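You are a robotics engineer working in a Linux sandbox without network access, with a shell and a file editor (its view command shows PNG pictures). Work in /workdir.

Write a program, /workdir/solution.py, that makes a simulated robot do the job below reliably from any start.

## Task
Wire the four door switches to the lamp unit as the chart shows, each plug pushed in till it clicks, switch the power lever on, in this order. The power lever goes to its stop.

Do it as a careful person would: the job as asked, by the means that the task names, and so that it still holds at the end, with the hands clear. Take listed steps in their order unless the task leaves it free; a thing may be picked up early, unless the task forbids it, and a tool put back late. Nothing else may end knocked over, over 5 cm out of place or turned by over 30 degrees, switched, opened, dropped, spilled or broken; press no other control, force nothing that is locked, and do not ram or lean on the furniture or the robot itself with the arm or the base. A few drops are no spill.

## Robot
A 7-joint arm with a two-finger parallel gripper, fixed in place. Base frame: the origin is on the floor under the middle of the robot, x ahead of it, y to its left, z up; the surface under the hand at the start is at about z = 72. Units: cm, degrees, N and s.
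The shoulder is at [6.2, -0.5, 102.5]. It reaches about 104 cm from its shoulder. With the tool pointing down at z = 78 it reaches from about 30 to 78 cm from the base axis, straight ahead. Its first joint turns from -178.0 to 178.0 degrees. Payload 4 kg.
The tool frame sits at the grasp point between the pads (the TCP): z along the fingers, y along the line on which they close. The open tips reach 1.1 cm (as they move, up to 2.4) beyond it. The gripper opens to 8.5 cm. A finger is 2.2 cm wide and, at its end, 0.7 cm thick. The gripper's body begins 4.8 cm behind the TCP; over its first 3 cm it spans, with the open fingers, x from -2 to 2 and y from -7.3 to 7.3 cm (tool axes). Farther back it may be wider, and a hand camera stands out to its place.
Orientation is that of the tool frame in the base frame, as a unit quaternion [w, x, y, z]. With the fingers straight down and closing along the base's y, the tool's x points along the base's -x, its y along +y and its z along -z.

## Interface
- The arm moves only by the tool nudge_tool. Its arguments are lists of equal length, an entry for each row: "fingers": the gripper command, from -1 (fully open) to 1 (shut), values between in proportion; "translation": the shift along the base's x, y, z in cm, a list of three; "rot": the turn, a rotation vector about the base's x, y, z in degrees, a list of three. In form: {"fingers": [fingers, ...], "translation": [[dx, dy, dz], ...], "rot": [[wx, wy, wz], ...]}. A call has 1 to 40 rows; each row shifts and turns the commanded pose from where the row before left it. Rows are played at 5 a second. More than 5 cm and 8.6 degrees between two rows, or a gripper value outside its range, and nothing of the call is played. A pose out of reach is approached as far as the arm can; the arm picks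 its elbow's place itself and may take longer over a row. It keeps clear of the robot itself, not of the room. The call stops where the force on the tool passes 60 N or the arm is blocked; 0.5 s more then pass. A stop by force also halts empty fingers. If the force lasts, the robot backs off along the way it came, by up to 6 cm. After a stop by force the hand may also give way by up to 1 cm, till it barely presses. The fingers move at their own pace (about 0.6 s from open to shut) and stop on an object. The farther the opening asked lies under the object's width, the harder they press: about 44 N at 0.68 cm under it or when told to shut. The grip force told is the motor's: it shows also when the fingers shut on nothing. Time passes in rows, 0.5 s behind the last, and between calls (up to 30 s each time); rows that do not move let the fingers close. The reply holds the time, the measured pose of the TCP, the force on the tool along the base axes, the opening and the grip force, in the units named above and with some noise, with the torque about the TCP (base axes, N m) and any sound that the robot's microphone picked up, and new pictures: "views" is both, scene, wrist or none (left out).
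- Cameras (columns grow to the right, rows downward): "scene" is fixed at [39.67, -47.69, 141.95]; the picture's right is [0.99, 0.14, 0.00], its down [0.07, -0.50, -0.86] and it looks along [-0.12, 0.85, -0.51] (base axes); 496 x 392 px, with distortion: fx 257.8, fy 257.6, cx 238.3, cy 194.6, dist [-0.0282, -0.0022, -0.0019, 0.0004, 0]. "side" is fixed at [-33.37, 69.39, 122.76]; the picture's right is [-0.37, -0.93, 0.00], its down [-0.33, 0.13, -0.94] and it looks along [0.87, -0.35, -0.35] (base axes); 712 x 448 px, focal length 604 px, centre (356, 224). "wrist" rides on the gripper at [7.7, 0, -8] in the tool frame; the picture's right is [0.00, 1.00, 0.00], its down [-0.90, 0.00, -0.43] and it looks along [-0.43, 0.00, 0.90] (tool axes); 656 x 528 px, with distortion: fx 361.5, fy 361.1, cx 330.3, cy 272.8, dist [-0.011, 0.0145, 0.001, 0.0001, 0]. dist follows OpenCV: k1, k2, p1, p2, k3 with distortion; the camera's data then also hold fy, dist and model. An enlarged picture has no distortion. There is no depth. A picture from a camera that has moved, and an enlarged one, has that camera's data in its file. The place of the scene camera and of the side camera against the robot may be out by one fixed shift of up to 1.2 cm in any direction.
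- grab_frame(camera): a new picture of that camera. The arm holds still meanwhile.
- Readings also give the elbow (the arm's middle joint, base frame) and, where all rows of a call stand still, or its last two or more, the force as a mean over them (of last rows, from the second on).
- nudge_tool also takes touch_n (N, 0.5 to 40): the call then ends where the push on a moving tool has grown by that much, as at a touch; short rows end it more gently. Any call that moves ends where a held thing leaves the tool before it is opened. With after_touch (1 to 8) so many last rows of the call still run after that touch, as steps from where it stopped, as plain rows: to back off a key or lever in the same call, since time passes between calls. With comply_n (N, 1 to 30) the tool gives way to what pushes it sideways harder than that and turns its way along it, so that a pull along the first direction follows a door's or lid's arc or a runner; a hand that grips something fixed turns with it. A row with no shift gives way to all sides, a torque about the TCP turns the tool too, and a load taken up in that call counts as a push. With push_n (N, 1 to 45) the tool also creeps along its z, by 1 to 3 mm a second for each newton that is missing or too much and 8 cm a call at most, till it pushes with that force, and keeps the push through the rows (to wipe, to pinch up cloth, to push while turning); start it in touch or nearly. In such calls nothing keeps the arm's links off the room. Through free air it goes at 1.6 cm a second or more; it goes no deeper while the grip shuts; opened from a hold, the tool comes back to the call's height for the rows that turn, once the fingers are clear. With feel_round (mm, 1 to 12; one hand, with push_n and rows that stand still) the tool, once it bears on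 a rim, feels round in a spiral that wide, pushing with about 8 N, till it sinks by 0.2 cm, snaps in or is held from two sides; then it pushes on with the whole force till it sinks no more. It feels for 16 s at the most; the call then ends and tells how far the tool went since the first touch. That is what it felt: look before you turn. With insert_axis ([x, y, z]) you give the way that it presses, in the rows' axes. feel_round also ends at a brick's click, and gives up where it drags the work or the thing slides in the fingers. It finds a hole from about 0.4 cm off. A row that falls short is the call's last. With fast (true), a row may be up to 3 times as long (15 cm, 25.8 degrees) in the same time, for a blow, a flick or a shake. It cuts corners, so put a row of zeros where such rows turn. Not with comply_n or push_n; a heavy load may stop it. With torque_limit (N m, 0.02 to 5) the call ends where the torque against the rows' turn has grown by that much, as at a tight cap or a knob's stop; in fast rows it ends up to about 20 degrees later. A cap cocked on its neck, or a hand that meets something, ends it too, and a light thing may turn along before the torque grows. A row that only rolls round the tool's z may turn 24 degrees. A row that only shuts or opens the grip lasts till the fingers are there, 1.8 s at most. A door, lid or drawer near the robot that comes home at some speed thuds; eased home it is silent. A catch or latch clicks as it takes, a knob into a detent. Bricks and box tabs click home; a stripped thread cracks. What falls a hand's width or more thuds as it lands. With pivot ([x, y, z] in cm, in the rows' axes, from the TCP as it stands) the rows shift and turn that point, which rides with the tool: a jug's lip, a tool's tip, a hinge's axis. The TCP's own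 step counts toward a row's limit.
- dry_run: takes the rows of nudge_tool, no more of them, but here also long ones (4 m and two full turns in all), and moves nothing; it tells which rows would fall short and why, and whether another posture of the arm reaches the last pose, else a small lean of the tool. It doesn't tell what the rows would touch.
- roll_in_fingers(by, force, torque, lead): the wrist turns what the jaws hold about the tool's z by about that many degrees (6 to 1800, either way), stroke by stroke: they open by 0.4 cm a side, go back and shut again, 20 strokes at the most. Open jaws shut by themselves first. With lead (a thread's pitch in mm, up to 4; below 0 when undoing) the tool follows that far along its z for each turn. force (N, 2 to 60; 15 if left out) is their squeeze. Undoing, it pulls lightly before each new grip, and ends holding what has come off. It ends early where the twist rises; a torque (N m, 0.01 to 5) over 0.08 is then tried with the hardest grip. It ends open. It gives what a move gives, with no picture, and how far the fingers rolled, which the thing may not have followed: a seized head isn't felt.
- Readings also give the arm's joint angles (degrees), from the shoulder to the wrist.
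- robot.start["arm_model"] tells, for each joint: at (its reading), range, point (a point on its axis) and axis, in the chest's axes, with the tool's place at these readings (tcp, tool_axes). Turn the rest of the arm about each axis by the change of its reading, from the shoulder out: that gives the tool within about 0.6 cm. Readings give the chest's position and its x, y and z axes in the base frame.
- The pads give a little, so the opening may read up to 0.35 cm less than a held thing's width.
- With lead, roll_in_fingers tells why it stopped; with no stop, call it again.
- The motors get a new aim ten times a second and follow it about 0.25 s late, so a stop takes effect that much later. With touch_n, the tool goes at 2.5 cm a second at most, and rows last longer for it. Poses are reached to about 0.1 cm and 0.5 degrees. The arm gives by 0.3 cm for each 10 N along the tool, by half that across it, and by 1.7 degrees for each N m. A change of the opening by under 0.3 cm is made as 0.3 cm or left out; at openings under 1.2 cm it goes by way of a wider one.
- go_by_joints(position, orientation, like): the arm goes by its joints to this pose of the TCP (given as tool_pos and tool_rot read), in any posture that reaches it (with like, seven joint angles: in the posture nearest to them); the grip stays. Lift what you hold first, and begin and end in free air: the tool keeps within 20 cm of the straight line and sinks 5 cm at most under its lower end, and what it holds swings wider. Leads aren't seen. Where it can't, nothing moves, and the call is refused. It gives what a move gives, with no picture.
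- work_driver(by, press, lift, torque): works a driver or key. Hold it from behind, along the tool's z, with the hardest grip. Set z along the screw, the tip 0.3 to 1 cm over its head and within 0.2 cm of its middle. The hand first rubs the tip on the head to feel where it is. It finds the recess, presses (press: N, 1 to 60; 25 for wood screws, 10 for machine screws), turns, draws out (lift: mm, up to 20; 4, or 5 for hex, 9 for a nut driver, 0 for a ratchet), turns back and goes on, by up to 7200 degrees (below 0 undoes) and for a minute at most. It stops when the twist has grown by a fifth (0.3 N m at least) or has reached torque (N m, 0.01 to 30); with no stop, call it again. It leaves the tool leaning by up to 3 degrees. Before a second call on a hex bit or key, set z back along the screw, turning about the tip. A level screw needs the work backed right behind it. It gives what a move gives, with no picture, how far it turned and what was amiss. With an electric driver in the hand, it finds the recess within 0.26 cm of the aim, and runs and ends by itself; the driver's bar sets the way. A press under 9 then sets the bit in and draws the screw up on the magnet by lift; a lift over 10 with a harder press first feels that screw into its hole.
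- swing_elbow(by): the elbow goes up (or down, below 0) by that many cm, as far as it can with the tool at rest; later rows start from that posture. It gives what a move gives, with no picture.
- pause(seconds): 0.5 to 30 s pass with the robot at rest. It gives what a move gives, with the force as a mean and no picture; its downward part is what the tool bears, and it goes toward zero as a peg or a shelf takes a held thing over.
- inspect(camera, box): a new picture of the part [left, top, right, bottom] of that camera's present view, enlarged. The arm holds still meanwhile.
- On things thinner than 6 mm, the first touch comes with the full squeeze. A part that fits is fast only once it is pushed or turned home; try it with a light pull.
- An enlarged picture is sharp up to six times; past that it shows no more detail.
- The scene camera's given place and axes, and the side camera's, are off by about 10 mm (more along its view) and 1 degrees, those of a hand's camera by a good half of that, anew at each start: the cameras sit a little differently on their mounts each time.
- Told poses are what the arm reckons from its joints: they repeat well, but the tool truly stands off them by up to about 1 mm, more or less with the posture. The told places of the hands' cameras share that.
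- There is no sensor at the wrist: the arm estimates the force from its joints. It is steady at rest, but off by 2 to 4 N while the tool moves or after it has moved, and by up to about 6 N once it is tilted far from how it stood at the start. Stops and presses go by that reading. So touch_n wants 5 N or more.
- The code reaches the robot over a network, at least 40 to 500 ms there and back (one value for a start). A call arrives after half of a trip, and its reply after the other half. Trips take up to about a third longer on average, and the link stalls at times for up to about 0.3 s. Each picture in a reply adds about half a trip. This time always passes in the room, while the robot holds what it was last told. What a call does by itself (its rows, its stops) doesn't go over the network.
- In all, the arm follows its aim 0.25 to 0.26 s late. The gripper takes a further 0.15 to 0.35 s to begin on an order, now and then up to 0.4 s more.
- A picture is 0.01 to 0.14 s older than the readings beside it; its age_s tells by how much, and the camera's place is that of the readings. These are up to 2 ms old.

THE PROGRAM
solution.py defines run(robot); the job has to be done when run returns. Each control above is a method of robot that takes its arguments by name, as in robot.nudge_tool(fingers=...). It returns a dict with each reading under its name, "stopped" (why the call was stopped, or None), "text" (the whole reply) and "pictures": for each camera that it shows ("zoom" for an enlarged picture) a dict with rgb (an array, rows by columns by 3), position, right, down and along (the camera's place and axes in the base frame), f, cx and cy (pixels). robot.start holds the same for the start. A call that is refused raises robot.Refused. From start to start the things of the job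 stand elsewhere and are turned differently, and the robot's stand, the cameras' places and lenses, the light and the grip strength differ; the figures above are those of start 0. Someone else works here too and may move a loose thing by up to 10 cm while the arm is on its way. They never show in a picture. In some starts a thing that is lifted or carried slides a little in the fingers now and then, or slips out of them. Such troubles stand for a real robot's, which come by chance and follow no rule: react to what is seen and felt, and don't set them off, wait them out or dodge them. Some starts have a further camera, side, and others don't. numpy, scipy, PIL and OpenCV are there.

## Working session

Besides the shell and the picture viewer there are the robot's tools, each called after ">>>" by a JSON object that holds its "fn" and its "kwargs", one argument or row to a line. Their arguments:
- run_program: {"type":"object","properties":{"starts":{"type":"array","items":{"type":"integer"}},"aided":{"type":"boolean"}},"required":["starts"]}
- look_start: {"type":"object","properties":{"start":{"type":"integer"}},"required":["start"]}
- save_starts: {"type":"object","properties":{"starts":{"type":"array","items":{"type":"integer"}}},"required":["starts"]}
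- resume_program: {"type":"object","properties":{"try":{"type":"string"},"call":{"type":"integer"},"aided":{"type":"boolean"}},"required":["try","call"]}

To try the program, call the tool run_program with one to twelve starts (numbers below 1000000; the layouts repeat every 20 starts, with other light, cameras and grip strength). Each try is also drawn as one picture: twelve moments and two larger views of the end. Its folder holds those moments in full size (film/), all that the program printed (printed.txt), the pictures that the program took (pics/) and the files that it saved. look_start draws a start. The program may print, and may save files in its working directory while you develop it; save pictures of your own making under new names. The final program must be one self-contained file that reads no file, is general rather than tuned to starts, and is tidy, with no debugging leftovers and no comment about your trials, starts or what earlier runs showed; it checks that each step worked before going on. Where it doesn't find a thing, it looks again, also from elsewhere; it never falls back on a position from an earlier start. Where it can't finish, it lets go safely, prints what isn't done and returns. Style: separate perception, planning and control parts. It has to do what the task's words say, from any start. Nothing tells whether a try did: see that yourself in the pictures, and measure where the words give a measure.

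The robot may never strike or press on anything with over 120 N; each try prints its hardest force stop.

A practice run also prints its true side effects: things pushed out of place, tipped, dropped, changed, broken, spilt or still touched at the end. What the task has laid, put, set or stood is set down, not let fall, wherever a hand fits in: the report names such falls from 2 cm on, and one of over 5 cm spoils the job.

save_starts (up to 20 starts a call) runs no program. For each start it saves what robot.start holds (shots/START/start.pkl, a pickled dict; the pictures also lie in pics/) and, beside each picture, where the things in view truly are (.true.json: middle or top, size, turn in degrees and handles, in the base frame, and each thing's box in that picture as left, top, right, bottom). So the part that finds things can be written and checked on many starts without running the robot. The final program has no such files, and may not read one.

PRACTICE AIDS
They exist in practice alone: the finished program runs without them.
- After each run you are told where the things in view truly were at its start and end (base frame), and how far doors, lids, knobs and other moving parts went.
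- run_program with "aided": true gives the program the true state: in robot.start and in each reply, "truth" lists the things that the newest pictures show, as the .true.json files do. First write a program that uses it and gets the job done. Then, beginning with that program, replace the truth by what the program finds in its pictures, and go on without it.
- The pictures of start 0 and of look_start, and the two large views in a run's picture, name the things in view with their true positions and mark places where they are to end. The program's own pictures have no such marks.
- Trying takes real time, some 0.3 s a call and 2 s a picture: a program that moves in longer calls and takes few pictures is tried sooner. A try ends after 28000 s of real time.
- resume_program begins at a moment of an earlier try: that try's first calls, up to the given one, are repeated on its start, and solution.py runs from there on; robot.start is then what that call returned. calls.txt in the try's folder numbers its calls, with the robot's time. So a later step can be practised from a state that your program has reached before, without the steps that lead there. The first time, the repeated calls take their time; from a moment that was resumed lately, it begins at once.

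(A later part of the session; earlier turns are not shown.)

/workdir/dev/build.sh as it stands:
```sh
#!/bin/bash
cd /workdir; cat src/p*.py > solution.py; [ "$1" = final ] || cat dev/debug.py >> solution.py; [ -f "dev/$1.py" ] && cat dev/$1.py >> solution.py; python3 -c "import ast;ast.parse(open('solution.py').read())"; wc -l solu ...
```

```bash
cd /workdir; cat dev/e5.py; cat dev/debug.py; ls runs/042_start141 | head -20
```

```text
_D.cap=800
_carry0=Job.carry; _D.hoists=0; _D.rng=None
def _drop(s,route):
    if _D.rng is None:
        _D.rng=np.random.default_rng(int(abs(s.station.mount[0])*1e5)); _D.when=set(_D.rng.choice([1,2,3],1))|set(_D.rng.choice([4,5],1))
    if max(p.pos[2] for p in route)>35:
        _D.hoists+=1
        if _D.hoists in _D.when:
            k=int(_D.rng.integers(2,len(route)-1)); s.arm.move(*route[:k],step=2.0,touch_n=14)
            _L('! DROP',k,s.arm.pose.pos.round()); s.arm.grip(3.5); s.arm.grip(SHUT); return False
    return _carry0(s,route)
Job.carry=_drop


# ---------------- development logging ----------------
import pickle as _pk, time as _time, traceback as _tb
np.set_printoptions(suppress=True,precision=2,linewidth=200)
_KNOWN=('t:','tool_pos','tool_rot','ft_force','moment','grip_w','grasp_f','joint angles','elbow','joints allow','chest','mean force','stops so')
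class _D: cap=1200; n=0; job=None; truth=None; log=None
def _L(*a):
    if _D.log: print(*a,file=_D.log,flush=True)
def _tp(c=None):
    st=_D.job.station; out=''
    for t in _D.truth or []:
        if t['name'].endswith('plug') and (c is None or t['name'].startswith(c)):
            yaw=wrap(t['yaw']-st.frame.yaw); p=st.frame.inner(t['centre'])-0.6*ahead(yaw); out+=f" {t['name'][0]}{p} {yaw:.0f}/{t['tilt']}h{t['foot_top_z'][1]-t['foot_top_z'][0]:.1f}"
    return out
def _ST(st): return st and dict(frame=(st.frame.origin,st.frame.yaw),boxes={k:(b.origin,b.yaw) for k,b in st.boxes.items()},edge=st.edge,mount=st.mount,tint=st.tint)
class _Rec:
    def __init__(s,r): s.r=r; s.start=r.start; s.Refused=r.Refused
    def __getattr__(s,name):
        f=getattr(s.r,name)
        def call(**kw):
            try: o=f(**kw)
            except s.Refused as e: _L('  REFUSED',name,e); raise
            if name=='dry_run':
                if 'would fall short' in o: _L('! DRY',o['text'][18:70].replace(' ','_'))
                return o
            _D.n+=1
            if _D.n==_D.cap: raise GiveUp('call cap')
            if o.get('truth'): _D.truth=o['truth']
            arm=_D.job.arm
            if o.get('pictures'): _pk.dump((o,arm.reading['text'],{k:v for k,v in arm.reading.items() if k!='pictures'},_ST(arm.station)),open(f'c{_D.n:03d}.pkl','wb'))
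            extra=[l[:60].replace('the force on the tool changed by as much as','TOUCH') for l in o['text'].split('\n') if not l.startswith(_KNOWN)] if name!='inspect' else ''
            opt={k:v for k,v in kw.items() if k in('touch_n','push_n','feel_round','views')}
            if 'tool_pos' in o and arm.station:
                old=arm.reading; arm.reading=o; p=arm.pose; F=arm.force; arm.reading=old
                _L(f"  {_D.n} t{o['t']} {name[:5]}{len(kw.get('fingers',[]))} {p.pos} y{p.yaw:.0f} p{p.pitch:.1f} r{p.roll:.0f} F{np.round(F).astype(int)} w{o['grip_width']} g{o['grasp_force']:.0f} q{' '.join(str(round(q)) for q in o['joint angles'])}",opt or '',extra or '')
            else: _L('  ',_D.n,name,extra)
            return o
        return call
def _short(x):
    if isinstance(x,Plug): return f'Plug({x.pos} y{x.yaw:.0f} p{x.pitch:.1f} r{x.roll:.0f} m{x.match:.2f})'
    if isinstance(x,Pose): return f'Pose({x.pos} y{x.yaw:.0f} p{x.pitch:.0f} r{x.roll:.0f})'
    if isinstance(x,Grasp): return f'Grasp({_short(x.pose)} o{x.opening})'
    if isinstance(x,Hold): return f'Hold({x.offset} p{x.pitch:.1f} r{x.roll:.0f})'
    if isinstance(x,Room): return x.colour
    if isinstance(x,Layout): return f'Layout({x.spot[:2]} t{x.twist})'
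    if isinstance(x,Drag): return f'Drag({x.point} y{x.yaw:.0f} by {x.pull})'
    if isinstance(x,(list,tuple)): return '['+', '.join(map(_short,x[:4]))+']'
    if isinstance(x,np.ndarray): return str(x) if x.size<5 else f'arr{x.shape}'
    if isinstance(x,(float,np.floating)): return f'{x:.2f}'
    if isinstance(x,(str,int,bool,type(None),np.bool_)): return str(x)
    return ''
def _trace(owner,name,before=False):
    f=owner[name] if isinstance(owner,dict) else getattr(owner,name)
    def g(*a,**k):
        if before: _L('>',name,*[_short(x) for x in a])
        r=f(*a,**k); c=next((getattr(x,'colour',x) for x in a if isinstance(x,Room) or isinstance(x,str) and x in COLOURS),None)
        _L('=',name,_short(r),('| true'+_tp(c)) if c and _D.truth else ''); return r
    if isinstance(owner,dict): owner[name]=g
    else: setattr(owner,name,g)
for _n in ('search','checked_hold','insert','lower_onto','pick','push_home','check_sockets','choose_layout'): _trace(Job,_n)
for _n in ('move_aside','plug_in','start_over','drag','put_down','lay_aside','lay_out_anew','carry'): _trace(Job,_n,True)
for _n in ('plan_grasp','plan_drag','refine_plug','between_fingers','locate_cord','calibrate','seated_depth','lever_lean','held_plug'): _trace(globals(),_n)
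_prep=Arm.prepare
def _p(s,path):
    r=_prep(s,path)
    if not r: _L('! NOPOSTURE')
    return r
Arm.prepare=_p
_init=Job.__init__
def _i(s,r): _D.job=s; _init(s,r)
Job.__init__=_i
_run=run
def run(robot):
    _D.log=open('log.txt','w'); t=_time.time()
    try: _run(_Rec(robot))
    except Exception: _L(_tb.format_exc()); raise
    finally: print('real',round(_time.time()-t),'cpu',round(_time.process_time()))

def _resume(robot,run,n,filled=None):
    d=_pk.load(open(f'/workdir/runs/{run}/c{n:03d}.pkl','rb')); st=d[3]
    robot.start=dict(robot.start); robot.start.setdefault('pictures',{}).setdefault('wrist',d[0]['pictures'].get('wrist'))
    job=Job(robot); job.arm.station=Station(Frame(*st['frame']),{k:Frame(*v) for k,v in st['boxes'].items()},st['edge'],st['mount'],st.get('tint',np.ones(3)))
    job.arm.opening=0 if robot.start['grasp_force']>5 else min(8.5,robot.start['grip_width']); job.arm.look()
    job.wiring={'green':{'door':0,'lamp':1},'red':{'door':1,'lamp':3},'white':{'door':2,'lamp':0},'yellow':{'door':3,'lamp':2}}
    job.scene=Scene.empty(job.station); job.filled=dict(filled or {}); return job
c005.pkl
c007.pkl
c009.pkl
c011.pkl
c016.pkl
c018.pkl
c021.pkl
c023.pkl
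c025.pkl
c027.pkl
c029.pkl
c031.pkl
c033.pkl
c035.pkl
c037.pkl
c049.pkl
c051.pkl
c053.pkl
c055.pkl
c057.pkl
```

```bash
cd /workdir; cat dev/summ.py; cat dev/sl.sh; cat dev/pics.py; for s in 141 143 146; do python3 dev/summ.py runs/042_start$s 2>&1 | sed 's/\[(\[[^L]*m[01]\.[0-9])\]//; s/! DRY [^ ]*/DRY/g; s/ J@[0-9]*//g' | cut -c1-200 | tail -45; done
```

```text
import sys,re
# compact summary: the traced calls only, one short line each; stops and sounds appended
last=[None,0]
def show(l):
    key=re.sub(r'@\d+|^\d+ t\d+|\(\[.*?\)','',l)
    if key==last[0] and 'OK' not in l: last[1]+=1; return
    if last[1]: print('   x',last[1]+1)
    last[:]=key,0; print(l.replace(' search',''))
for run in sys.argv[1:]:
    print('#####',run); line=''; n=t=''; probes=0
    for l in open(f'/workdir/runs/{run}/log.txt'):
        l=l.rstrip()
        m=re.match(r"  (\d+) t([\d.]+)",l)
        if m:
            n,t=m[1],m[2]; probes+="'touch_n': 11" in l
            for k,s in (('pop','POP'),('out of reach','REACH'),('thud','THUD'),('passed 60','F60'),('blocked','BLOCK'),('left the','LEFT')):
                if k in l: line+=f' {s}@{n}'
            if 'go_by' in l: line+=f' J@{n}'
            continue
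        if l.startswith('Traceback') or l.startswith('  File') or 'Error' in l: print(l); continue
        if not l or l[0] not in '>=!': continue
        l=re.sub(r'\| true.*','',l); l=re.sub(r'\s+',' ',l); l=re.sub(r'(\d\.\d)\d',r'\1',l).replace('[ ','[').replace(' ]',']')
        w=l.split()
        if l[0]=='!' : line+=' '+l
        elif w[1] in('search',): show(line); line=f'{n} t{float(t):.0f} '+' '.join(w[1:]).replace('Plug','').replace(' p0.0 r0','').replace(' 0.6]',']')
        elif l[0]=='>' and w[1] in('plug_in',): line+=' '+w[2]+' IN'+''.join(re.findall(r'\[(door|lamp), (\d)\]',l)[0])
        elif l[0]=='>' and w[1] in('drag',): line+=' '+' '.join(w[2:])
        elif l[0]=='>' and w[1] in('lay_aside','lay_out_anew','put_down','move_aside','start_over'): line+=f' {w[1]}@{n}'
        elif l[0]=='=' and w[2:] and w[2] in('None','False') and w[1] not in('start_over','move_aside','lay_aside','lay_out_anew','put_down','drag','between_fingers','check_sockets'): line+=f' {w[1]}:NO@{n}'
        elif w[1]=='choose_layout': line+=' '+' '.join(w[2:]).replace('Layout','L')
        elif l[0]=='=' and w[1]=='plug_in': line+=' OK'
        elif l[0]=='=' and w[1] in('check_sockets','push_home','nose_is_held') or w[1:3]==['between_fingers','True']: line+=f' {w[1]}@{n}'
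        elif w[1]=='plan_grasp' and not ' r0)' in l: line+=' roll'+re.search(r' r(\S+)\)',l)[1]
        elif w[1]=='held_plug' and max(abs(float(re.search(' '+k+r'(\S+)',l[12:])[1])) for k in 'pr')>3: line+=' held'+re.search(r' (p\S+ r\S+)',l[12:])[1].replace(' ','')
        if w[1]=='insert' and probes>1: line+=f' probes{probes}'
        if w[1]!='push': probes=0
    show(line)
#!/bin/bash
# sl.sh RUN A B
sed -n "/^ \+$2 /,/^ \+$3 /p" /workdir/runs/$1/log.txt | sed 's/ q[-0-9 ]*/ /; s/  */ /g; s/stopped in row \([0-9]*\): the force on the tool changed.*/TOUCH\1/' | grep -v "^= plan_grasp\|^= seated" | cut -c1-${4:-170}
import pickle,cv2,numpy as np,sys
run=sys.argv[1]; ns=[int(a) for a in sys.argv[2:]]; ims=[]
for n in ns:
    o=pickle.load(open(f'/workdir/runs/{run}/c{n:03d}.pkl','rb'))[0]; p=o['pictures']; im=cv2.resize((p.get('wrist') or p.get('zoom'))['rgb'][...,::-1].copy(),(492,396),interpolation=cv2.INTER_AREA)
    cv2.putText(im,str(n),(5,20),0,.7,(0,0,255),2); ims.append(im)
k=3 if len(ims)>4 else 2
while len(ims)%k: ims.append(ims[0]*0)
cv2.imwrite('/tmp/a.png',np.vstack([np.hstack(ims[i:i+k]) for i in range(0,len(ims),k)]))
##### runs/042_start141
Traceback (most recent call last):
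  File "/workdir/dev/summ.py", line 11, in <module>
    for l in open(f'/workdir/runs/{run}/log.txt'):
             ~~~~^^^^^^^^^^^^^^^^^^^^^^^^^^^^^^^^
FileNotFoundError: [Errno 2] No such file or directory: '/workdir/runs/runs/042_start141/log.txt'
##### runs/042_start143
Traceback (most recent call last):
  File "/workdir/dev/summ.py", line 11, in <module>
    for l in open(f'/workdir/runs/{run}/log.txt'):
             ~~~~^^^^^^^^^^^^^^^^^^^^^^^^^^^^^^^^
FileNotFoundError: [Errno 2] No such file or directory: '/workdir/runs/runs/042_start143/log.txt'
##### runs/042_start146
Traceback (most recent call last):
  File "/workdir/dev/summ.py", line 11, in <module>
    for l in open(f'/workdir/runs/{run}/log.txt'):
             ~~~~^^^^^^^^^^^^^^^^^^^^^^^^^^^^^^^^
FileNotFoundError: [Errno 2] No such file or directory: '/workdir/runs/runs/042_start146/log.txt'
```

```bash
cd /workdir; for s in 141 143 146; do python3 dev/summ.py 042_start$s 2>&1 | sed 's/\[(\[[^L]*m[01]\.[0-9])\]//; s/! DRY [^ ]*/DRY/g; s/ J@[0-9]*//g' | cut -c1-220 | tail -32; done
```

```text
##### 042_start141

35 t85  L([11.0 -11.] t0) white INdoor2 ! DROP 15 [-6. -10. 36.] THUD@44 lay_aside@45 put_down@45 plug_in:NO@47
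59 t170  L([3.0 -11.] t0) white INdoor2 carry:NO@70 lay_aside@70 put_down@71 plug_in:NO@75
87 t255  L([-35. -13.] t0) white INlamp0 carry:NO@95 lay_aside@95 put_down@96 plug_in:NO@100
112 t333 []
114 t338  L([7.0 -11.] t0) red INdoor1 ! DROP 20 [-28. -8. 16.] THUD@126 lay_aside@127 put_down@127 plug_in:NO@129
133 t429  L([-25. -11.] t0) red INlamp3 OK
151 t518  red INdoor1 plug_in:NO@159
161 t539  start_over@161 L([-0.9 -11.] t-50) POP@170
183 t639  red INlamp3 plug_in:NO@191
193 t662  start_over@193 L([-17. -11.] t50) POP@199
212 t750  red INdoor1 heldp12.0r0 OK
230 t796  L([-30. -11.] t0) yellow INlamp2 OK
249 t896  yellow INdoor3 OK
265 t938  L([-33. -11.] t0) green INlamp1 pick:NO@267 plug_in:NO@267
269 t946  L([-33. -11.] t0) green INlamp1 heldp6.4r0 OK
287 t1051  green INdoor0 OK check_sockets@307
319 t1123 [] check_sockets@323
##### 042_start143

35 t93  roll8 L([10.9 -11.] t0) white INdoor2 OK
54 t186  white INlamp0 OK
75 t243  L([6.9 -11.] t0) red INdoor1 OK
99 t358  red INlamp3 OK
115 t401  L([12.9 -11.] t0) yellow INdoor3 ! DROP 9 [-13. 9. 56.] THUD@127 lay_aside@128 put_down@128 plug_in:NO@130
142 t494  plan_grasp:NO@142 plan_drag:NO@144
146 t506  L([-33. -11.] t0) green INlamp1 ! DROP 14 [-21. -10. 38.] THUD@155 lay_aside@156 put_down@156 plug_in:NO@158
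160 t584  L([-33. -11.] t0) green INlamp1 OK
179 t674  green INdoor0 OK check_sockets@199
211 t750  plan_grasp:NO@211 plan_drag:NO@213 check_sockets@217
##### 042_start146

32 t86  L([10.9 -11.] t0) white INdoor2 OK
51 t180  white INlamp0 OK
67 t227  L([6.9 -11.] t0) red INdoor1 OK
86 t330  red INlamp3 OK
103 t376  L([12.9 -11.] t0) yellow INdoor3 ! DROP 16 [-9. -9. 33.] THUD@112 lay_aside@113 put_down@113 plug_in:NO@115
122 t471  plan_grasp:NO@122 L([-31. -11.] t0) yellow INlamp2 plug_in:NO@130
132 t498  plan_grasp:NO@132 lay_out_anew@132 L([12.9 -11.] t-50) lay_aside@141 put_down@142
152 t598  L([-31. -11.] t-50) yellow INlamp2 ! DROP 11 [-26. -14. 49.] THUD@163 THUD@164 lay_aside@164 put_down@164 plug_in:NO@166
181 t709 []
183 t714  DRY L([-33. -11.] t0) green INlamp1 probes2 OK
210 t856  green INdoor0 OK check_sockets@228
240 t937 [] check_sockets@244
```

```bash
cd /workdir; awk 'length>120' src/*.py | head; dev/build.sh final; python3 -c "import solution"
```

```text
2072 solution.py
```

>>> {"fn": "run_program", "kwargs": {
  "starts": [1000,1001,1002,1003,1004,1005,1006,1007,1008,1009]
}}

```text
start 1000: the program ran to its end; ended at 880 s after 323 calls; force stops 0; side effects: none; picture: runs/043_start1000/film.png
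truly, at the start (base frame, cm): green test lead middle [64.8, 34.7, 72.2]; green plug middle [64.3, 46.6, 72.6], turned -9.0 degrees; green plug middle [68.9, 45.9, 72.6], turned -9.0 degrees; red test lead middle [38.9, 42.1, 72.2]; red plug middle [29.3, 49.2, 72.6], turned 52.0 degrees; red plug middle [30.6, 50.3, 72.6], turned 52.0 degrees; white test lead middle [34.1, 36.0, 72.2]; white plug middle [45.7, 33.1, 72.6], turned -121.0 degrees; white plug middle [43.6, 28.5, 72.6], turned -114.0 degrees; yellow test lead middle [35.8, 63.6, 72.3]; yellow plug middle [43.0, 68.2, 72.6], turned -29.0 degrees; yellow plug middle [47.0, 66.0, 72.6], turned -29.0 degrees; power lever middle [50.6, 37.4, 81.1], turned to -22.0 degrees (shut -22.0, open 22.0); round mirror knob middle [12.4, 59.8, 72.8], turned -45.0 degrees
truly, at the end (base frame, cm): green test lead middle [32.1, 39.0, 74.2]; green plug middle [29.2, 54.6, 76.2], turned -45.0 degrees; green plug middle [47.6, 36.3, 76.2], turned -45.0 degrees; red test lead middle [37.1, 35.9, 74.0]; red plug middle [32.0, 51.8, 76.2], turned -45.0 degrees; red plug middle [53.2, 30.6, 76.2], turned -45.0 degrees; white test lead middle [38.1, 40.0, 73.6]; white plug middle [44.8, 39.1, 76.2], turned -45.0 degrees; white plug middle [34.9, 49.0, 76.2], turned -45.0 degrees; yellow test lead middle [35.4, 34.4, 74.2]; yellow plug middle [37.7, 46.2, 76.2], turned -45.0 degrees; yellow plug middle [50.4, 33.4, 76.2], turned -45.0 degrees; power lever middle [51.5, 36.4, 81.1], turned to 22.0 degrees (shut -22.0, open 22.0); scrap tray middle [67.9, 17.0, 74.0], turned -45.0 degrees; wiring chart middle [65.6, 71.5, 85.3], turned -43.0 degrees
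truly, parts that move: power lever turns from -22 (shut) to 22 (open) degrees: -22 at the start, -22 to 22 on the way, 22 at the end

start 1001: the program ran to its end; ended at 699 s after 250 calls; force stops 0; side effects: none; picture: runs/043_start1001/film.png
truly, at the start (base frame, cm): green test lead middle [52.1, 29.7, 72.2]; green plug middle [58.7, 40.1, 72.6], turned -56.0 degrees; green plug middle [61.3, 36.3, 72.6], turned -56.0 degrees; red test lead middle [16.5, 39.1, 72.2]; red plug middle [9.2, 48.6, 72.6], turned 27.0 degrees; red plug middle [13.3, 50.7, 72.6], turned 27.0 degrees; white test lead middle [32.2, 28.3, 72.2]; white plug middle [36.5, 17.2, 72.6], turned -170.0 degrees; white plug middle [32.0, 16.4, 72.6], turned -170.0 degrees; yellow test lead middle [16.0, 63.5, 72.2]; yellow plug middle [25.3, 71.3, 72.6], turned -69.0 degrees; yellow plug middle [27.0, 67.0, 72.6], turned -69.0 degrees; power lever middle [40.0, 33.9, 81.1], turned to -22.0 degrees (shut -22.0, open 22.0); round mirror knob middle [1.8, 56.2, 72.8], turned -45.0 degrees
truly, at the end (base frame, cm): green test lead middle [21.8, 35.3, 74.0]; green plug middle [18.6, 51.1, 76.2], turned -45.0 degrees; green plug middle [37.0, 32.7, 76.2], turned -45.0 degrees; red test lead middle [26.6, 32.3, 73.8]; red plug middle [21.4, 48.3, 76.2], turned -45.0 degrees; red plug middle [42.6, 27.1, 76.2], turned -45.0 degrees; white test lead middle [27.4, 36.6, 73.5]; white plug middle [34.2, 35.6, 76.2], turned -45.0 degrees; white plug middle [24.3, 45.5, 76.2], turned -45.0 degrees; yellow test lead middle [30.7, 32.9, 73.6]; yellow plug middle [39.8, 29.9, 76.2], turned -45.0 degrees; yellow plug middle [27.1, 42.6, 76.2], turned -45.0 degrees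; power lever middle [40.9, 32.9, 81.1], turned to 22.0 degrees (shut -22.0, open 22.0); scrap tray middle [57.3, 13.4, 74.0], turned -45.0 degrees; wiring chart middle [52.3, 69.2, 85.3], turned -40.0 degrees
truly, parts that move: power lever turns from -22 (shut) to 22 (open) degrees: -22 at the start, -22 to 22 on the way, 22 at the end

start 1002: the program ran to its end; ended at 788 s after 276 calls; force stops 0; side effects: none; picture: runs/043_start1002/film.png
truly, at the start (base frame, cm): green test lead middle [70.7, 26.6, 72.2]; green plug middle [80.2, 32.7, 72.6], turned -58.0 degrees; green plug middle [82.6, 28.8, 72.6], turned -58.0 degrees; red test lead middle [46.9, 38.1, 72.2]; red plug middle [36.7, 42.8, 72.6], turned 67.0 degrees; red plug middle [38.5, 47.0, 72.6], turned 67.0 degrees; white test lead middle [48.8, 27.6, 72.2]; white plug middle [59.5, 22.3, 72.6], turned -127.0 degrees; white plug middle [56.7, 18.7, 72.6], turned -127.0 degrees; yellow test lead middle [26.5, 55.3, 72.2]; yellow plug middle [31.5, 66.1, 72.6], turned -36.0 degrees; yellow plug middle [35.3, 63.4, 72.6], turned -36.0 degrees; power lever middle [57.6, 37.4, 81.1], turned to -22.0 degrees (shut -22.0, open 22.0)
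truly, at the end (base frame, cm): green test lead middle [40.4, 40.5, 74.2]; green plug middle [54.7, 36.3, 76.2], turned -45.0 degrees; green plug middle [36.3, 54.6, 76.2], turned -45.0 degrees; red test lead middle [44.1, 36.0, 74.1]; red plug middle [39.1, 51.8, 76.2], turned -45.0 degrees; red plug middle [60.3, 30.6, 76.2], turned -45.0 degrees; white test lead middle [45.2, 40.1, 73.6]; white plug middle [51.8, 39.1, 76.2], turned -45.0 degrees; white plug middle [41.9, 49.0, 76.2], turned -45.0 degrees; yellow test lead middle [43.4, 32.6, 73.8]; yellow plug middle [44.8, 46.2, 76.2], turned -45.0 degrees; yellow plug middle [57.5, 33.4, 76.2], turned -45.0 degrees; power lever middle [58.6, 36.4, 81.1], turned to 22.0 degrees (shut -22.0, open 22.0); scrap tray middle [75.0, 17.0, 74.0], turned -45.0 degrees; wiring chart middle [72.3, 63.7, 85.3], turned -43.0 degrees
truly, parts that move: power lever turns from -22 (shut) to 22 (open) degrees: -22 at the start, -22 to 22 on the way, 22 at the end

start 1003: the program ran to its end; ended at 790 s after 260 calls; force stops 0; side effects: none; picture: runs/043_start1003/film.png
truly, at the start (base frame, cm): green test lead middle [61.0, 23.2, 72.3]; green plug middle [61.9, 34.9, 72.6], turned -40.0 degrees; green plug middle [65.5, 32.0, 72.6], turned -40.0 degrees; red test lead middle [20.7, 36.0, 72.2]; red plug middle [13.6, 45.6, 72.6], turned 26.0 degrees; red plug middle [17.7, 47.6, 72.6], turned 26.0 degrees; white test lead middle [37.6, 33.2, 72.2]; white plug middle [45.8, 24.2, 72.6], turned -159.0 degrees; white plug middle [41.5, 22.5, 72.6], turned -159.0 degrees; yellow test lead middle [30.4, 56.8, 72.2]; yellow plug middle [39.4, 63.3, 72.6], turned -51.0 degrees; yellow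 plug middle [42.3, 59.7, 72.6], turned -51.0 degrees; power lever middle [50.6, 30.3, 81.1], turned to -22.0 degrees (shut -22.0, open 22.0)
truly, at the end (base frame, cm): green test lead middle [33.2, 31.7, 74.3]; green plug middle [29.2, 47.6, 76.2], turned -45.0 degrees; green plug middle [47.6, 29.2, 76.2], turned -45.0 degrees; red test lead middle [37.2, 28.8, 73.9]; red plug middle [32.0, 44.7, 76.2], turned -45.0 degrees; red plug middle [53.2, 23.5, 76.2], turned -45.0 degrees; white test lead middle [38.2, 33.0, 73.5]; white plug middle [44.8, 32.0, 76.2], turned -45.0 degrees; white plug middle [34.9, 41.9, 76.2], turned -45.0 degrees; yellow test lead middle [35.7, 26.6, 74.0]; yellow plug middle [37.7, 39.1, 76.2], turned -45.0 degrees; yellow plug middle [50.4, 26.4, 76.2], turned -45.0 degrees; power lever middle [51.5, 29.3, 81.1], turned to 22.0 degrees (shut -22.0, open 22.0); wiring chart middle [70.7, 52.5, 85.3], turned -37.0 degrees; scrap tray middle [67.9, 9.9, 74.0], turned -45.0 degrees
truly, parts that move: power lever turns from -22 (shut) to 22 (open) degrees: -22 at the start, -22 to 22 on the way, 22 at the end

start 1004: the program ran to its end; ended at 1120 s after 396 calls; force stops 0; side effects: none; picture: runs/043_start1004/film.png
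truly, at the start (base frame, cm): green test lead middle [45.4, 29.0, 72.2]; green plug middle [55.8, 34.0, 72.6], turned -62.0 degrees; red test lead middle [29.9, 51.4, 72.2]; red plug middle [20.2, 56.6, 72.6], turned 67.0 degrees; red plug middle [22.0, 60.8, 72.6], turned 67.0 degrees; white test lead middle [30.3, 39.1, 72.2]; white plug middle [39.2, 31.2, 72.6], turned -143.0 degrees; white plug middle [35.6, 28.4, 72.6], turned -143.0 degrees; yellow test lead middle [16.8, 67.6, 72.2]; yellow plug middle [22.6, 78.1, 72.6], turned -40.0 degrees; yellow plug middle [26.1, 75.1, 72.6], turned -40.0 degrees; power lever middle [43.5, 44.5, 81.1], turned to -22.0 degrees (shut -22.0, open 22.0)
truly, at the end (base frame, cm): green test lead middle [25.2, 45.9, 74.2]; green plug middle [22.1, 61.7, 76.2], turned -45.0 degrees; green plug middle [40.5, 43.3, 76.2], turned -45.0 degrees; red test lead middle [29.8, 43.1, 74.0]; red plug middle [25.0, 58.9, 76.2], turned -45.0 degrees; red plug middle [46.2, 37.7, 76.2], turned -45.0 degrees; white test lead middle [28.1, 48.3, 73.9]; white plug middle [37.7, 46.2, 76.2], turned 135.0 degrees; white plug middle [27.8, 56.1, 76.2], turned -45.0 degrees; yellow test lead middle [29.4, 39.6, 73.8]; yellow plug middle [30.6, 53.2, 76.2], turned -45.0 degrees; yellow plug middle [43.3, 40.5, 76.2], turned -45.0 degrees; power lever middle [44.5, 43.5, 81.1], turned to 22.0 degrees (shut -22.0, open 22.0); scrap tray middle [60.8, 24.0, 74.0], turned -45.0 degrees; wiring chart middle [52.5, 77.2, 85.3], turned -41.0 degrees
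truly, parts that move: power lever turns from -22 (shut) to 22 (open) degrees: -22 at the start, -22 to 22 on the way, 22 at the end

start 1005: the program ran to its end; ended at 810 s after 292 calls; force stops 0; side effects: none; picture: runs/043_start1005/film.png
truly, at the start (base frame, cm): green test lead middle [65.9, 27.1, 72.2]; green plug middle [70.4, 37.5, 72.6], turned -23.0 degrees; green plug middle [74.6, 35.7, 72.6], turned -23.0 degrees; red test lead middle [29.3, 45.1, 72.2]; red plug middle [24.5, 56.0, 72.6], turned 13.0 degrees; red plug middle [29.0, 57.0, 72.6], turned 13.0 degrees; white test lead middle [43.6, 31.9, 72.2]; white plug middle [52.8, 24.3, 72.6], turned -141.0 degrees; white plug middle [49.2, 21.4, 72.6], turned -141.0 degrees; yellow test lead middle [38.1, 69.9, 72.2]; yellow plug middle [44.1, 79.5, 72.6], turned -31.0 degrees; yellow plug middle [48.1, 77.1, 72.6], turned -31.0 degrees; power lever middle [54.1, 40.9, 81.1], turned to -22.0 degrees (shut -22.0, open 22.0)
truly, at the end (base frame, cm): green test lead middle [36.6, 43.6, 74.8]; green plug middle [51.1, 39.8, 76.2], turned -45.0 degrees; green plug middle [32.7, 58.2, 76.2], turned -45.0 degrees; red test lead middle [40.7, 39.4, 74.0]; red plug middle [35.6, 55.4, 76.2], turned -45.0 degrees; red plug middle [56.8, 34.1, 76.2], turned -45.0 degrees; white test lead middle [41.6, 43.7, 73.5]; white plug middle [48.3, 42.6, 76.2], turned -45.0 degrees; white plug middle [38.4, 52.5, 76.2], turned -45.0 degrees; yellow test lead middle [39.0, 37.5, 74.3]; yellow plug middle [41.2, 49.7, 76.2], turned -45.0 degrees; yellow plug middle [54.0, 37.0, 76.2], turned -45.0 degrees; power lever middle [55.1, 40.0, 81.1], turned to 22.0 degrees (shut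 -22.0, open 22.0); wiring chart middle [70.4, 63.5, 85.3], turned -45.0 degrees; scrap tray middle [71.4, 20.5, 74.0], turned -45.0 degrees
truly, parts that move: power lever turns from -22 (shut) to 22 (open) degrees: -22 at the start, -22 to 22 on the way, 22 at the end

start 1006: the program ran to its end; ended at 715 s after 236 calls; force stops 0; side effects: none; picture: runs/043_start1006/film.png
truly, at the start (base frame, cm): green test lead middle [60.1, 26.0, 72.2]; green plug middle [65.3, 34.0, 72.6], turned -13.0 degrees; green plug middle [69.7, 33.0, 72.6], turned -13.0 degrees; red test lead middle [12.9, 43.4, 72.2]; red plug middle [8.4, 54.5, 72.6], turned 11.0 degrees; red plug middle [12.9, 55.4, 72.6], turned 11.0 degrees; white test lead middle [30.7, 33.0, 72.2]; white plug middle [37.3, 23.1, 72.6], turned -157.0 degrees; white plug middle [33.1, 21.3, 72.6], turned -157.0 degrees; yellow test lead middle [20.3, 65.4, 72.2]; yellow plug middle [29.9, 72.8, 72.6], turned -71.0 degrees; yellow plug middle [31.4, 68.5, 72.6], turned -71.0 degrees; power lever middle [43.5, 37.4, 81.1], turned to -22.0 degrees (shut -22.0, open 22.0)
truly, at the end (base frame, cm): green test lead middle [24.6, 39.6, 76.4]; green plug middle [22.1, 54.7, 76.2], turned -45.0 degrees; green plug middle [40.5, 36.3, 76.2], turned -45.0 degrees; red test lead middle [30.2, 36.0, 73.7]; red plug middle [25.0, 51.8, 76.2], turned -45.0 degrees; red plug middle [46.2, 30.6, 76.2], turned -45.0 degrees; white test lead middle [24.7, 38.2, 75.8]; white plug middle [27.8, 49.0, 76.2], turned -45.0 degrees; white plug middle [37.7, 39.1, 76.2], turned -45.0 degrees; yellow test lead middle [34.1, 35.6, 73.8]; yellow plug middle [43.4, 33.4, 76.2], turned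 -45.0 degrees; yellow plug middle [30.6, 46.2, 76.2], turned -45.0 degrees; power lever middle [44.5, 36.4, 81.1], turned to 22.0 degrees (shut -22.0, open 22.0); wiring chart middle [66.8, 59.9, 85.3], turned -38.0 degrees; scrap tray middle [60.8, 17.0, 74.0], turned -45.0 degrees
truly, parts that move: power lever turns from -22 (shut) to 22 (open) degrees: -22 at the start, -22 to 22 on the way, 22 at the end

start 1007: the program ran to its end; ended at 797 s after 262 calls; force stops 0; side effects: none; picture: runs/043_start1007/film.png
truly, at the start (base frame, cm): green test lead middle [65.3, 34.9, 72.2]; green plug middle [73.8, 43.3, 72.6], turned -57.0 degrees; green plug middle [76.3, 39.4, 72.6], turned -57.0 degrees; red test lead middle [38.0, 50.6, 72.2]; red plug middle [26.0, 50.5, 72.6], turned 80.0 degrees; red plug middle [26.8, 55.0, 72.6], turned 80.0 degrees; white test lead middle [41.9, 42.1, 72.2]; white plug middle [53.8, 42.3, 72.6], turned -100.0 degrees; white plug middle [53.0, 37.7, 72.6], turned -100.0 degrees; yellow test lead middle [32.9, 72.1, 72.2]; yellow plug middle [42.9, 79.0, 72.6], turned -74.0 degrees; yellow plug middle [44.2, 74.5, 72.6], turned -74.0 degrees; power lever middle [57.6, 44.5, 81.1], turned to -22.0 degrees (shut -22.0, open 22.0)
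truly, at the end (base frame, cm): green test lead middle [39.2, 46.1, 73.9]; green plug middle [36.3, 61.7, 76.2], turned -45.0 degrees; green plug middle [54.6, 43.3, 76.2], turned -45.0 degrees; red test lead middle [44.3, 43.0, 73.9]; red plug middle [39.1, 58.9, 76.2], turned -45.0 degrees; red plug middle [60.3, 37.7, 76.2], turned -45.0 degrees; white test lead middle [45.3, 48.1, 73.5]; white plug middle [51.8, 46.2, 76.2], turned -45.0 degrees; white plug middle [41.9, 56.1, 76.2], turned -45.0 degrees; yellow test lead middle [48.7, 43.6, 75.4]; yellow plug middle [57.5, 40.5, 76.2], turned -45.0 degrees; yellow plug middle [44.8, 53.2, 76.2], turned -45.0 degrees; power lever middle [58.6, 43.5, 81.1], turned to 22.0 degrees (shut -22.0, open 22.0); scrap tray middle [75.0, 24.0, 74.0], turned -45.0 degrees; wiring chart middle [73.6, 75.9, 85.3], turned -47.0 degrees
truly, parts that move: power lever turns from -22 (shut) to 22 (open) degrees: -22 at the start, -22 to 22 on the way, 22 at the end

start 1008: the program ran to its end; ended at 1049 s after 384 calls; force stops 0; side effects: none; picture: runs/043_start1008/film.png
truly, at the start (base frame, cm): green test lead middle [55.8, -15.4, 72.2]; green plug middle [67.5, -13.0, 72.6], turned -90.0 degrees; green plug middle [67.5, -17.6, 72.6], turned -90.0 degrees; red test lead middle [54.1, 15.4, 72.2]; red plug middle [45.6, 23.8, 72.6], turned 34.0 degrees; red plug middle [49.4, 26.4, 72.6], turned 34.0 degrees; white test lead middle [54.9, 8.8, 72.4]; white plug middle [51.5, -2.8, 72.6], turned 148.0 degrees; white plug middle [47.6, -0.4, 72.6], turned 148.0 degrees; yellow test lead middle [58.1, 37.2, 72.2]; yellow plug middle [69.8, 39.2, 72.6], turned -91.0 degrees; yellow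 plug middle [69.7, 34.6, 72.6], turned -92.0 degrees; power lever middle [62.2, 0.7, 81.1], turned to -22.0 degrees (shut -22.0, open 22.0)
truly, at the end (base frame, cm): green test lead middle [50.2, 14.7, 74.3]; green plug middle [59.3, 28.0, 76.2], turned -90.0 degrees; green plug middle [59.3, 2.0, 76.2], turned -90.0 degrees; red test lead middle [53.9, 9.0, 74.8]; red plug middle [59.3, -6.0, 76.2], turned 90.0 degrees; red plug middle [59.3, 24.0, 76.2], turned -90.0 degrees; white test lead middle [48.5, 12.7, 73.5]; white plug middle [59.3, 20.0, 76.2], turned -90.0 degrees; white plug middle [59.3, 6.0, 76.2], turned -90.0 degrees; yellow test lead middle [48.7, 7.1, 74.1]; yellow plug middle [59.3, 16.0, 76.2], turned -90.0 degrees; yellow plug middle [59.3, -2.0, 76.2], turned -90.0 degrees; power lever middle [62.2, -0.7, 81.1], turned to 22.0 degrees (shut -22.0, open 22.0); wiring chart middle [89.6, 2.2, 85.3], turned -89.0 degrees; scrap tray middle [60.0, -26.0, 74.0], turned -90.0 degrees
truly, parts that move: power lever turns from -22 (shut) to 22 (open) degrees: -22 at the start, -22 to 22 on the way, 22 at the end

start 1009: the program ran to its end; ended at 694 s after 246 calls; force stops 0; side effects: none; picture: runs/043_start1009/film.png
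truly, at the start (base frame, cm): green test lead middle [59.3, -11.4, 72.2]; green plug middle [71.4, -12.3, 72.6], turned -114.0 degrees; green plug middle [69.6, -16.5, 72.6], turned -114.0 degrees; red test lead middle [49.3, 14.7, 72.2]; red plug middle [47.5, 26.5, 72.6], turned -2.0 degrees; red plug middle [52.1, 26.4, 72.6], turned -2.0 degrees; white test lead middle [55.6, 12.0, 72.2]; white plug middle [58.8, 0.6, 72.6], turned -175.0 degrees; white plug middle [54.3, 0.2, 72.6], turned -175.0 degrees; yellow test lead middle [55.3, 33.1, 72.2]; yellow plug middle [65.1, 39.3, 72.6], turned -62.0 degrees; yellow plug middle [67.3, 35.3, 72.6], turned -62.0 degrees; power lever middle [62.2, 0.7, 81.1], turned to -22.0 degrees (shut -22.0, open 22.0); scrap tray middle [60.0, -26.0, 74.0], turned -90.0 degrees
truly, at the end (base frame, cm): green test lead middle [50.2, 14.5, 74.4]; green plug middle [59.3, 28.0, 76.2], turned -90.0 degrees; green plug middle [59.3, 2.0, 76.2], turned -90.0 degrees; red test lead middle [52.5, 9.4, 74.7]; red plug middle [59.3, -6.0, 76.2], turned -90.0 degrees; red plug middle [59.3, 24.0, 76.2], turned -90.0 degrees; white test lead middle [55.3, 11.4, 73.5]; white plug middle [59.3, 6.0, 76.2], turned -90.0 degrees; white plug middle [59.3, 20.0, 76.2], turned -90.0 degrees; yellow test lead middle [48.8, 7.8, 73.9]; yellow plug middle [59.3, 16.0, 76.2], turned -90.0 degrees; yellow plug middle [59.3, -2.0, 76.2], turned -90.0 degrees; power lever middle [62.2, -0.7, 81.1], turned to 22.0 degrees (shut -22.0, open 22.0); wiring chart middle [92.2, 9.0, 85.3], turned -98.0 degrees; scrap tray middle [60.0, -26.0, 74.0], turned -90.0 degrees
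truly, parts that move: power lever turns from -22 (shut) to 22 (open) degrees: -22 at the start, -22 to 22 on the way, 22 at the end
```

```bash
cd /workdir; for d in runs/043_*; do echo "$d: $(cat $d/printed.txt | head -5) snaps=$(grep -c snap $d/calls.txt) "; done; head -c 1500 runs/043_start1004/calls.txt; ls runs/043_start1004
```

```text
runs/043_start1000:  snaps=0 
runs/043_start1001:  snaps=0 
runs/043_start1002:  snaps=0 
runs/043_start1003:  snaps=0 
runs/043_start1004:  snaps=0 
runs/043_start1005:  snaps=0 
runs/043_start1006:  snaps=0 
runs/043_start1007:  snaps=0 
runs/043_start1008:  snaps=0 
runs/043_start1009:  snaps=0 
1 0.4 s dry_run
2 1.4 s nudge_tool
3 4.1 s nudge_tool
4 7.5 s go_by_joints
5 7.6 s dry_run
6 8.9 s nudge_tool
7 9.7 s nudge_tool
8 10.3 s dry_run
9 12.9 s nudge_tool
10 13.8 s nudge_tool
11 14.0 s dry_run
12 16.1 s nudge_tool
13 16.9 s nudge_tool
14 17.1 s dry_run
15 19.4 s nudge_tool
16 20.2 s nudge_tool
17 20.4 s dry_run
18 21.5 s nudge_tool
19 23.7 s nudge_tool
20 38.2 s go_by_joints
21 38.4 s dry_run
22 40.4 s nudge_tool
23 41.2 s nudge_tool
24 41.4 s dry_run
25 43.4 s nudge_tool
26 44.2 s nudge_tool
27 44.4 s dry_run
28 45.5 s nudge_tool
29 47.9 s nudge_tool
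30 66.3 s go_by_joints
31 66.6 s dry_run
32 69.2 s nudge_tool
33 70.1 s nudge_tool
34 70.3 s dry_run
35 72.4 s nudge_tool
36 73.2 s nudge_tool
37 78.1 s dry_run
38 80.0 s nudge_tool
39 80.8 s nudge_tool
40 81.4 s dry_run
41 83.6 s nudge_tool
42 84.5 s nudge_tool
43 86.7 s dry_run
44 89.2 s nudge_tool
45 90.0 s nudge_tool
46 91.3 s dry_run
47 94.6 s nudge_tool
48 95.5 s nudge_tool
49 97.2 s dry_run
50 98.2 s nudge_tool
51 101.8 s nudge_tool
52 114.6 s go_by_joints
53 114.8 s dry_run
54 116.9 s nudge_tool
55 117.8 s nudge_tool
56 119.5 s dry_run
57 120.8 s nudge_tool
58 122.8 s nudge_tool
59 138.1 s go_by_joints
60 138.2 s dry_run
61 142.2 s nudge_tool
62 143.1 s nudge_tool
63 145.0 s nudge_tool
64 147.4 s nudge_tool
65 149.4 s nudge_tool
66 151.0 s nudge_tool
67 160.1 s nudge_tool
68 161.3 s nudge_tool
69 162.9 s nudge_tool
70 164.6 s nudge_tool
71 166.6 s nudge_tool
72 166.7 s dry_run
73 167.9 s nudge_tool
74 171.3 scalls.txt
film
film.png
pics
printed.txt
solution.py
```

View /workdir/runs/043_start1006/film.png

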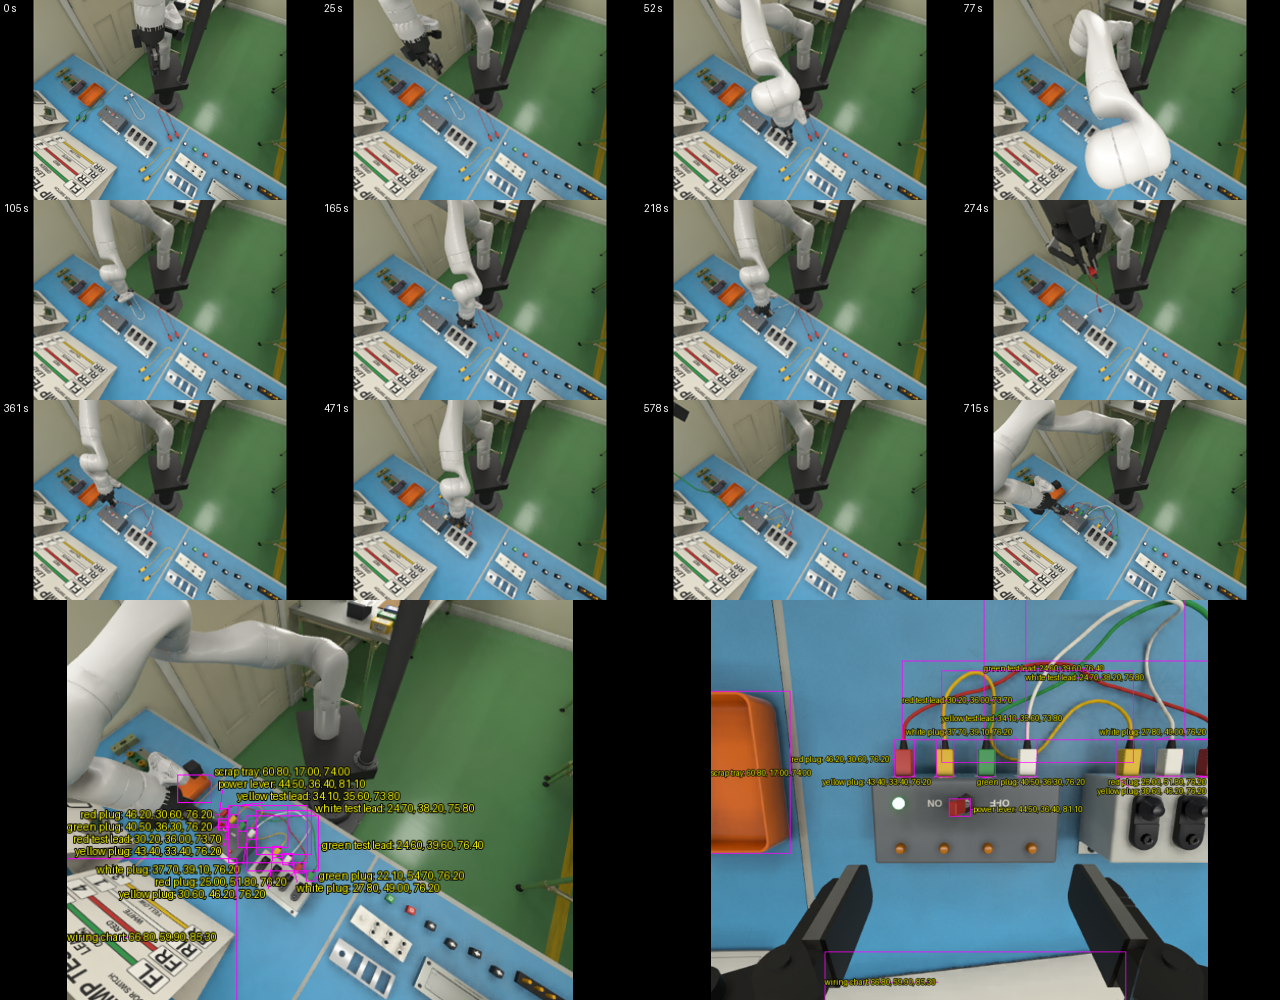

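```bash
cd /workdir; ls runs/043_start1006/pics | grep -v json | tr '\n' ' '
```

```text
000_scene.png 000_side.png 000_wrist.png 008_wrist.png 012_wrist.png 015_wrist.png 019_wrist.png 029_wrist.png 033_wrist.png 038_wrist.png 041_wrist.png 045_wrist.png 049_wrist.png 053_wrist.png 057_wrist.png 061_wrist.png 064_wrist.png 072_wrist.png 083_zoom.png 094_wrist.png 098_wrist.png 105_zoom.png 116_wrist.png 123_wrist.png 134_zoom.png 145_wrist.png 148_wrist.png 155_zoom.png 165_wrist.png 171_wrist.png 182_zoom.png 196_wrist.png 199_wrist.png 206_zoom.png 216_wrist.png 220_wrist.png 230_zoom.png 241_wrist.png 244_wrist.png 251_zoom.png 263_wrist.png 266_wrist.png 275_wrist.png 
```

```bash
cd /workdir/runs/043_start1006/pics; python3 -c "
import cv2,numpy as np
ims=[cv2.imread(f) for f in ['012_wrist.png','015_wrist.png','049_wrist.png','045_wrist.png','263_wrist.png','266_wrist.png']]
cv2.imwrite('/tmp/a.png',np.vstack([np.hstack(ims[:3]),np.hstack(ims[3:])]))"
```

```text
(no output)
```

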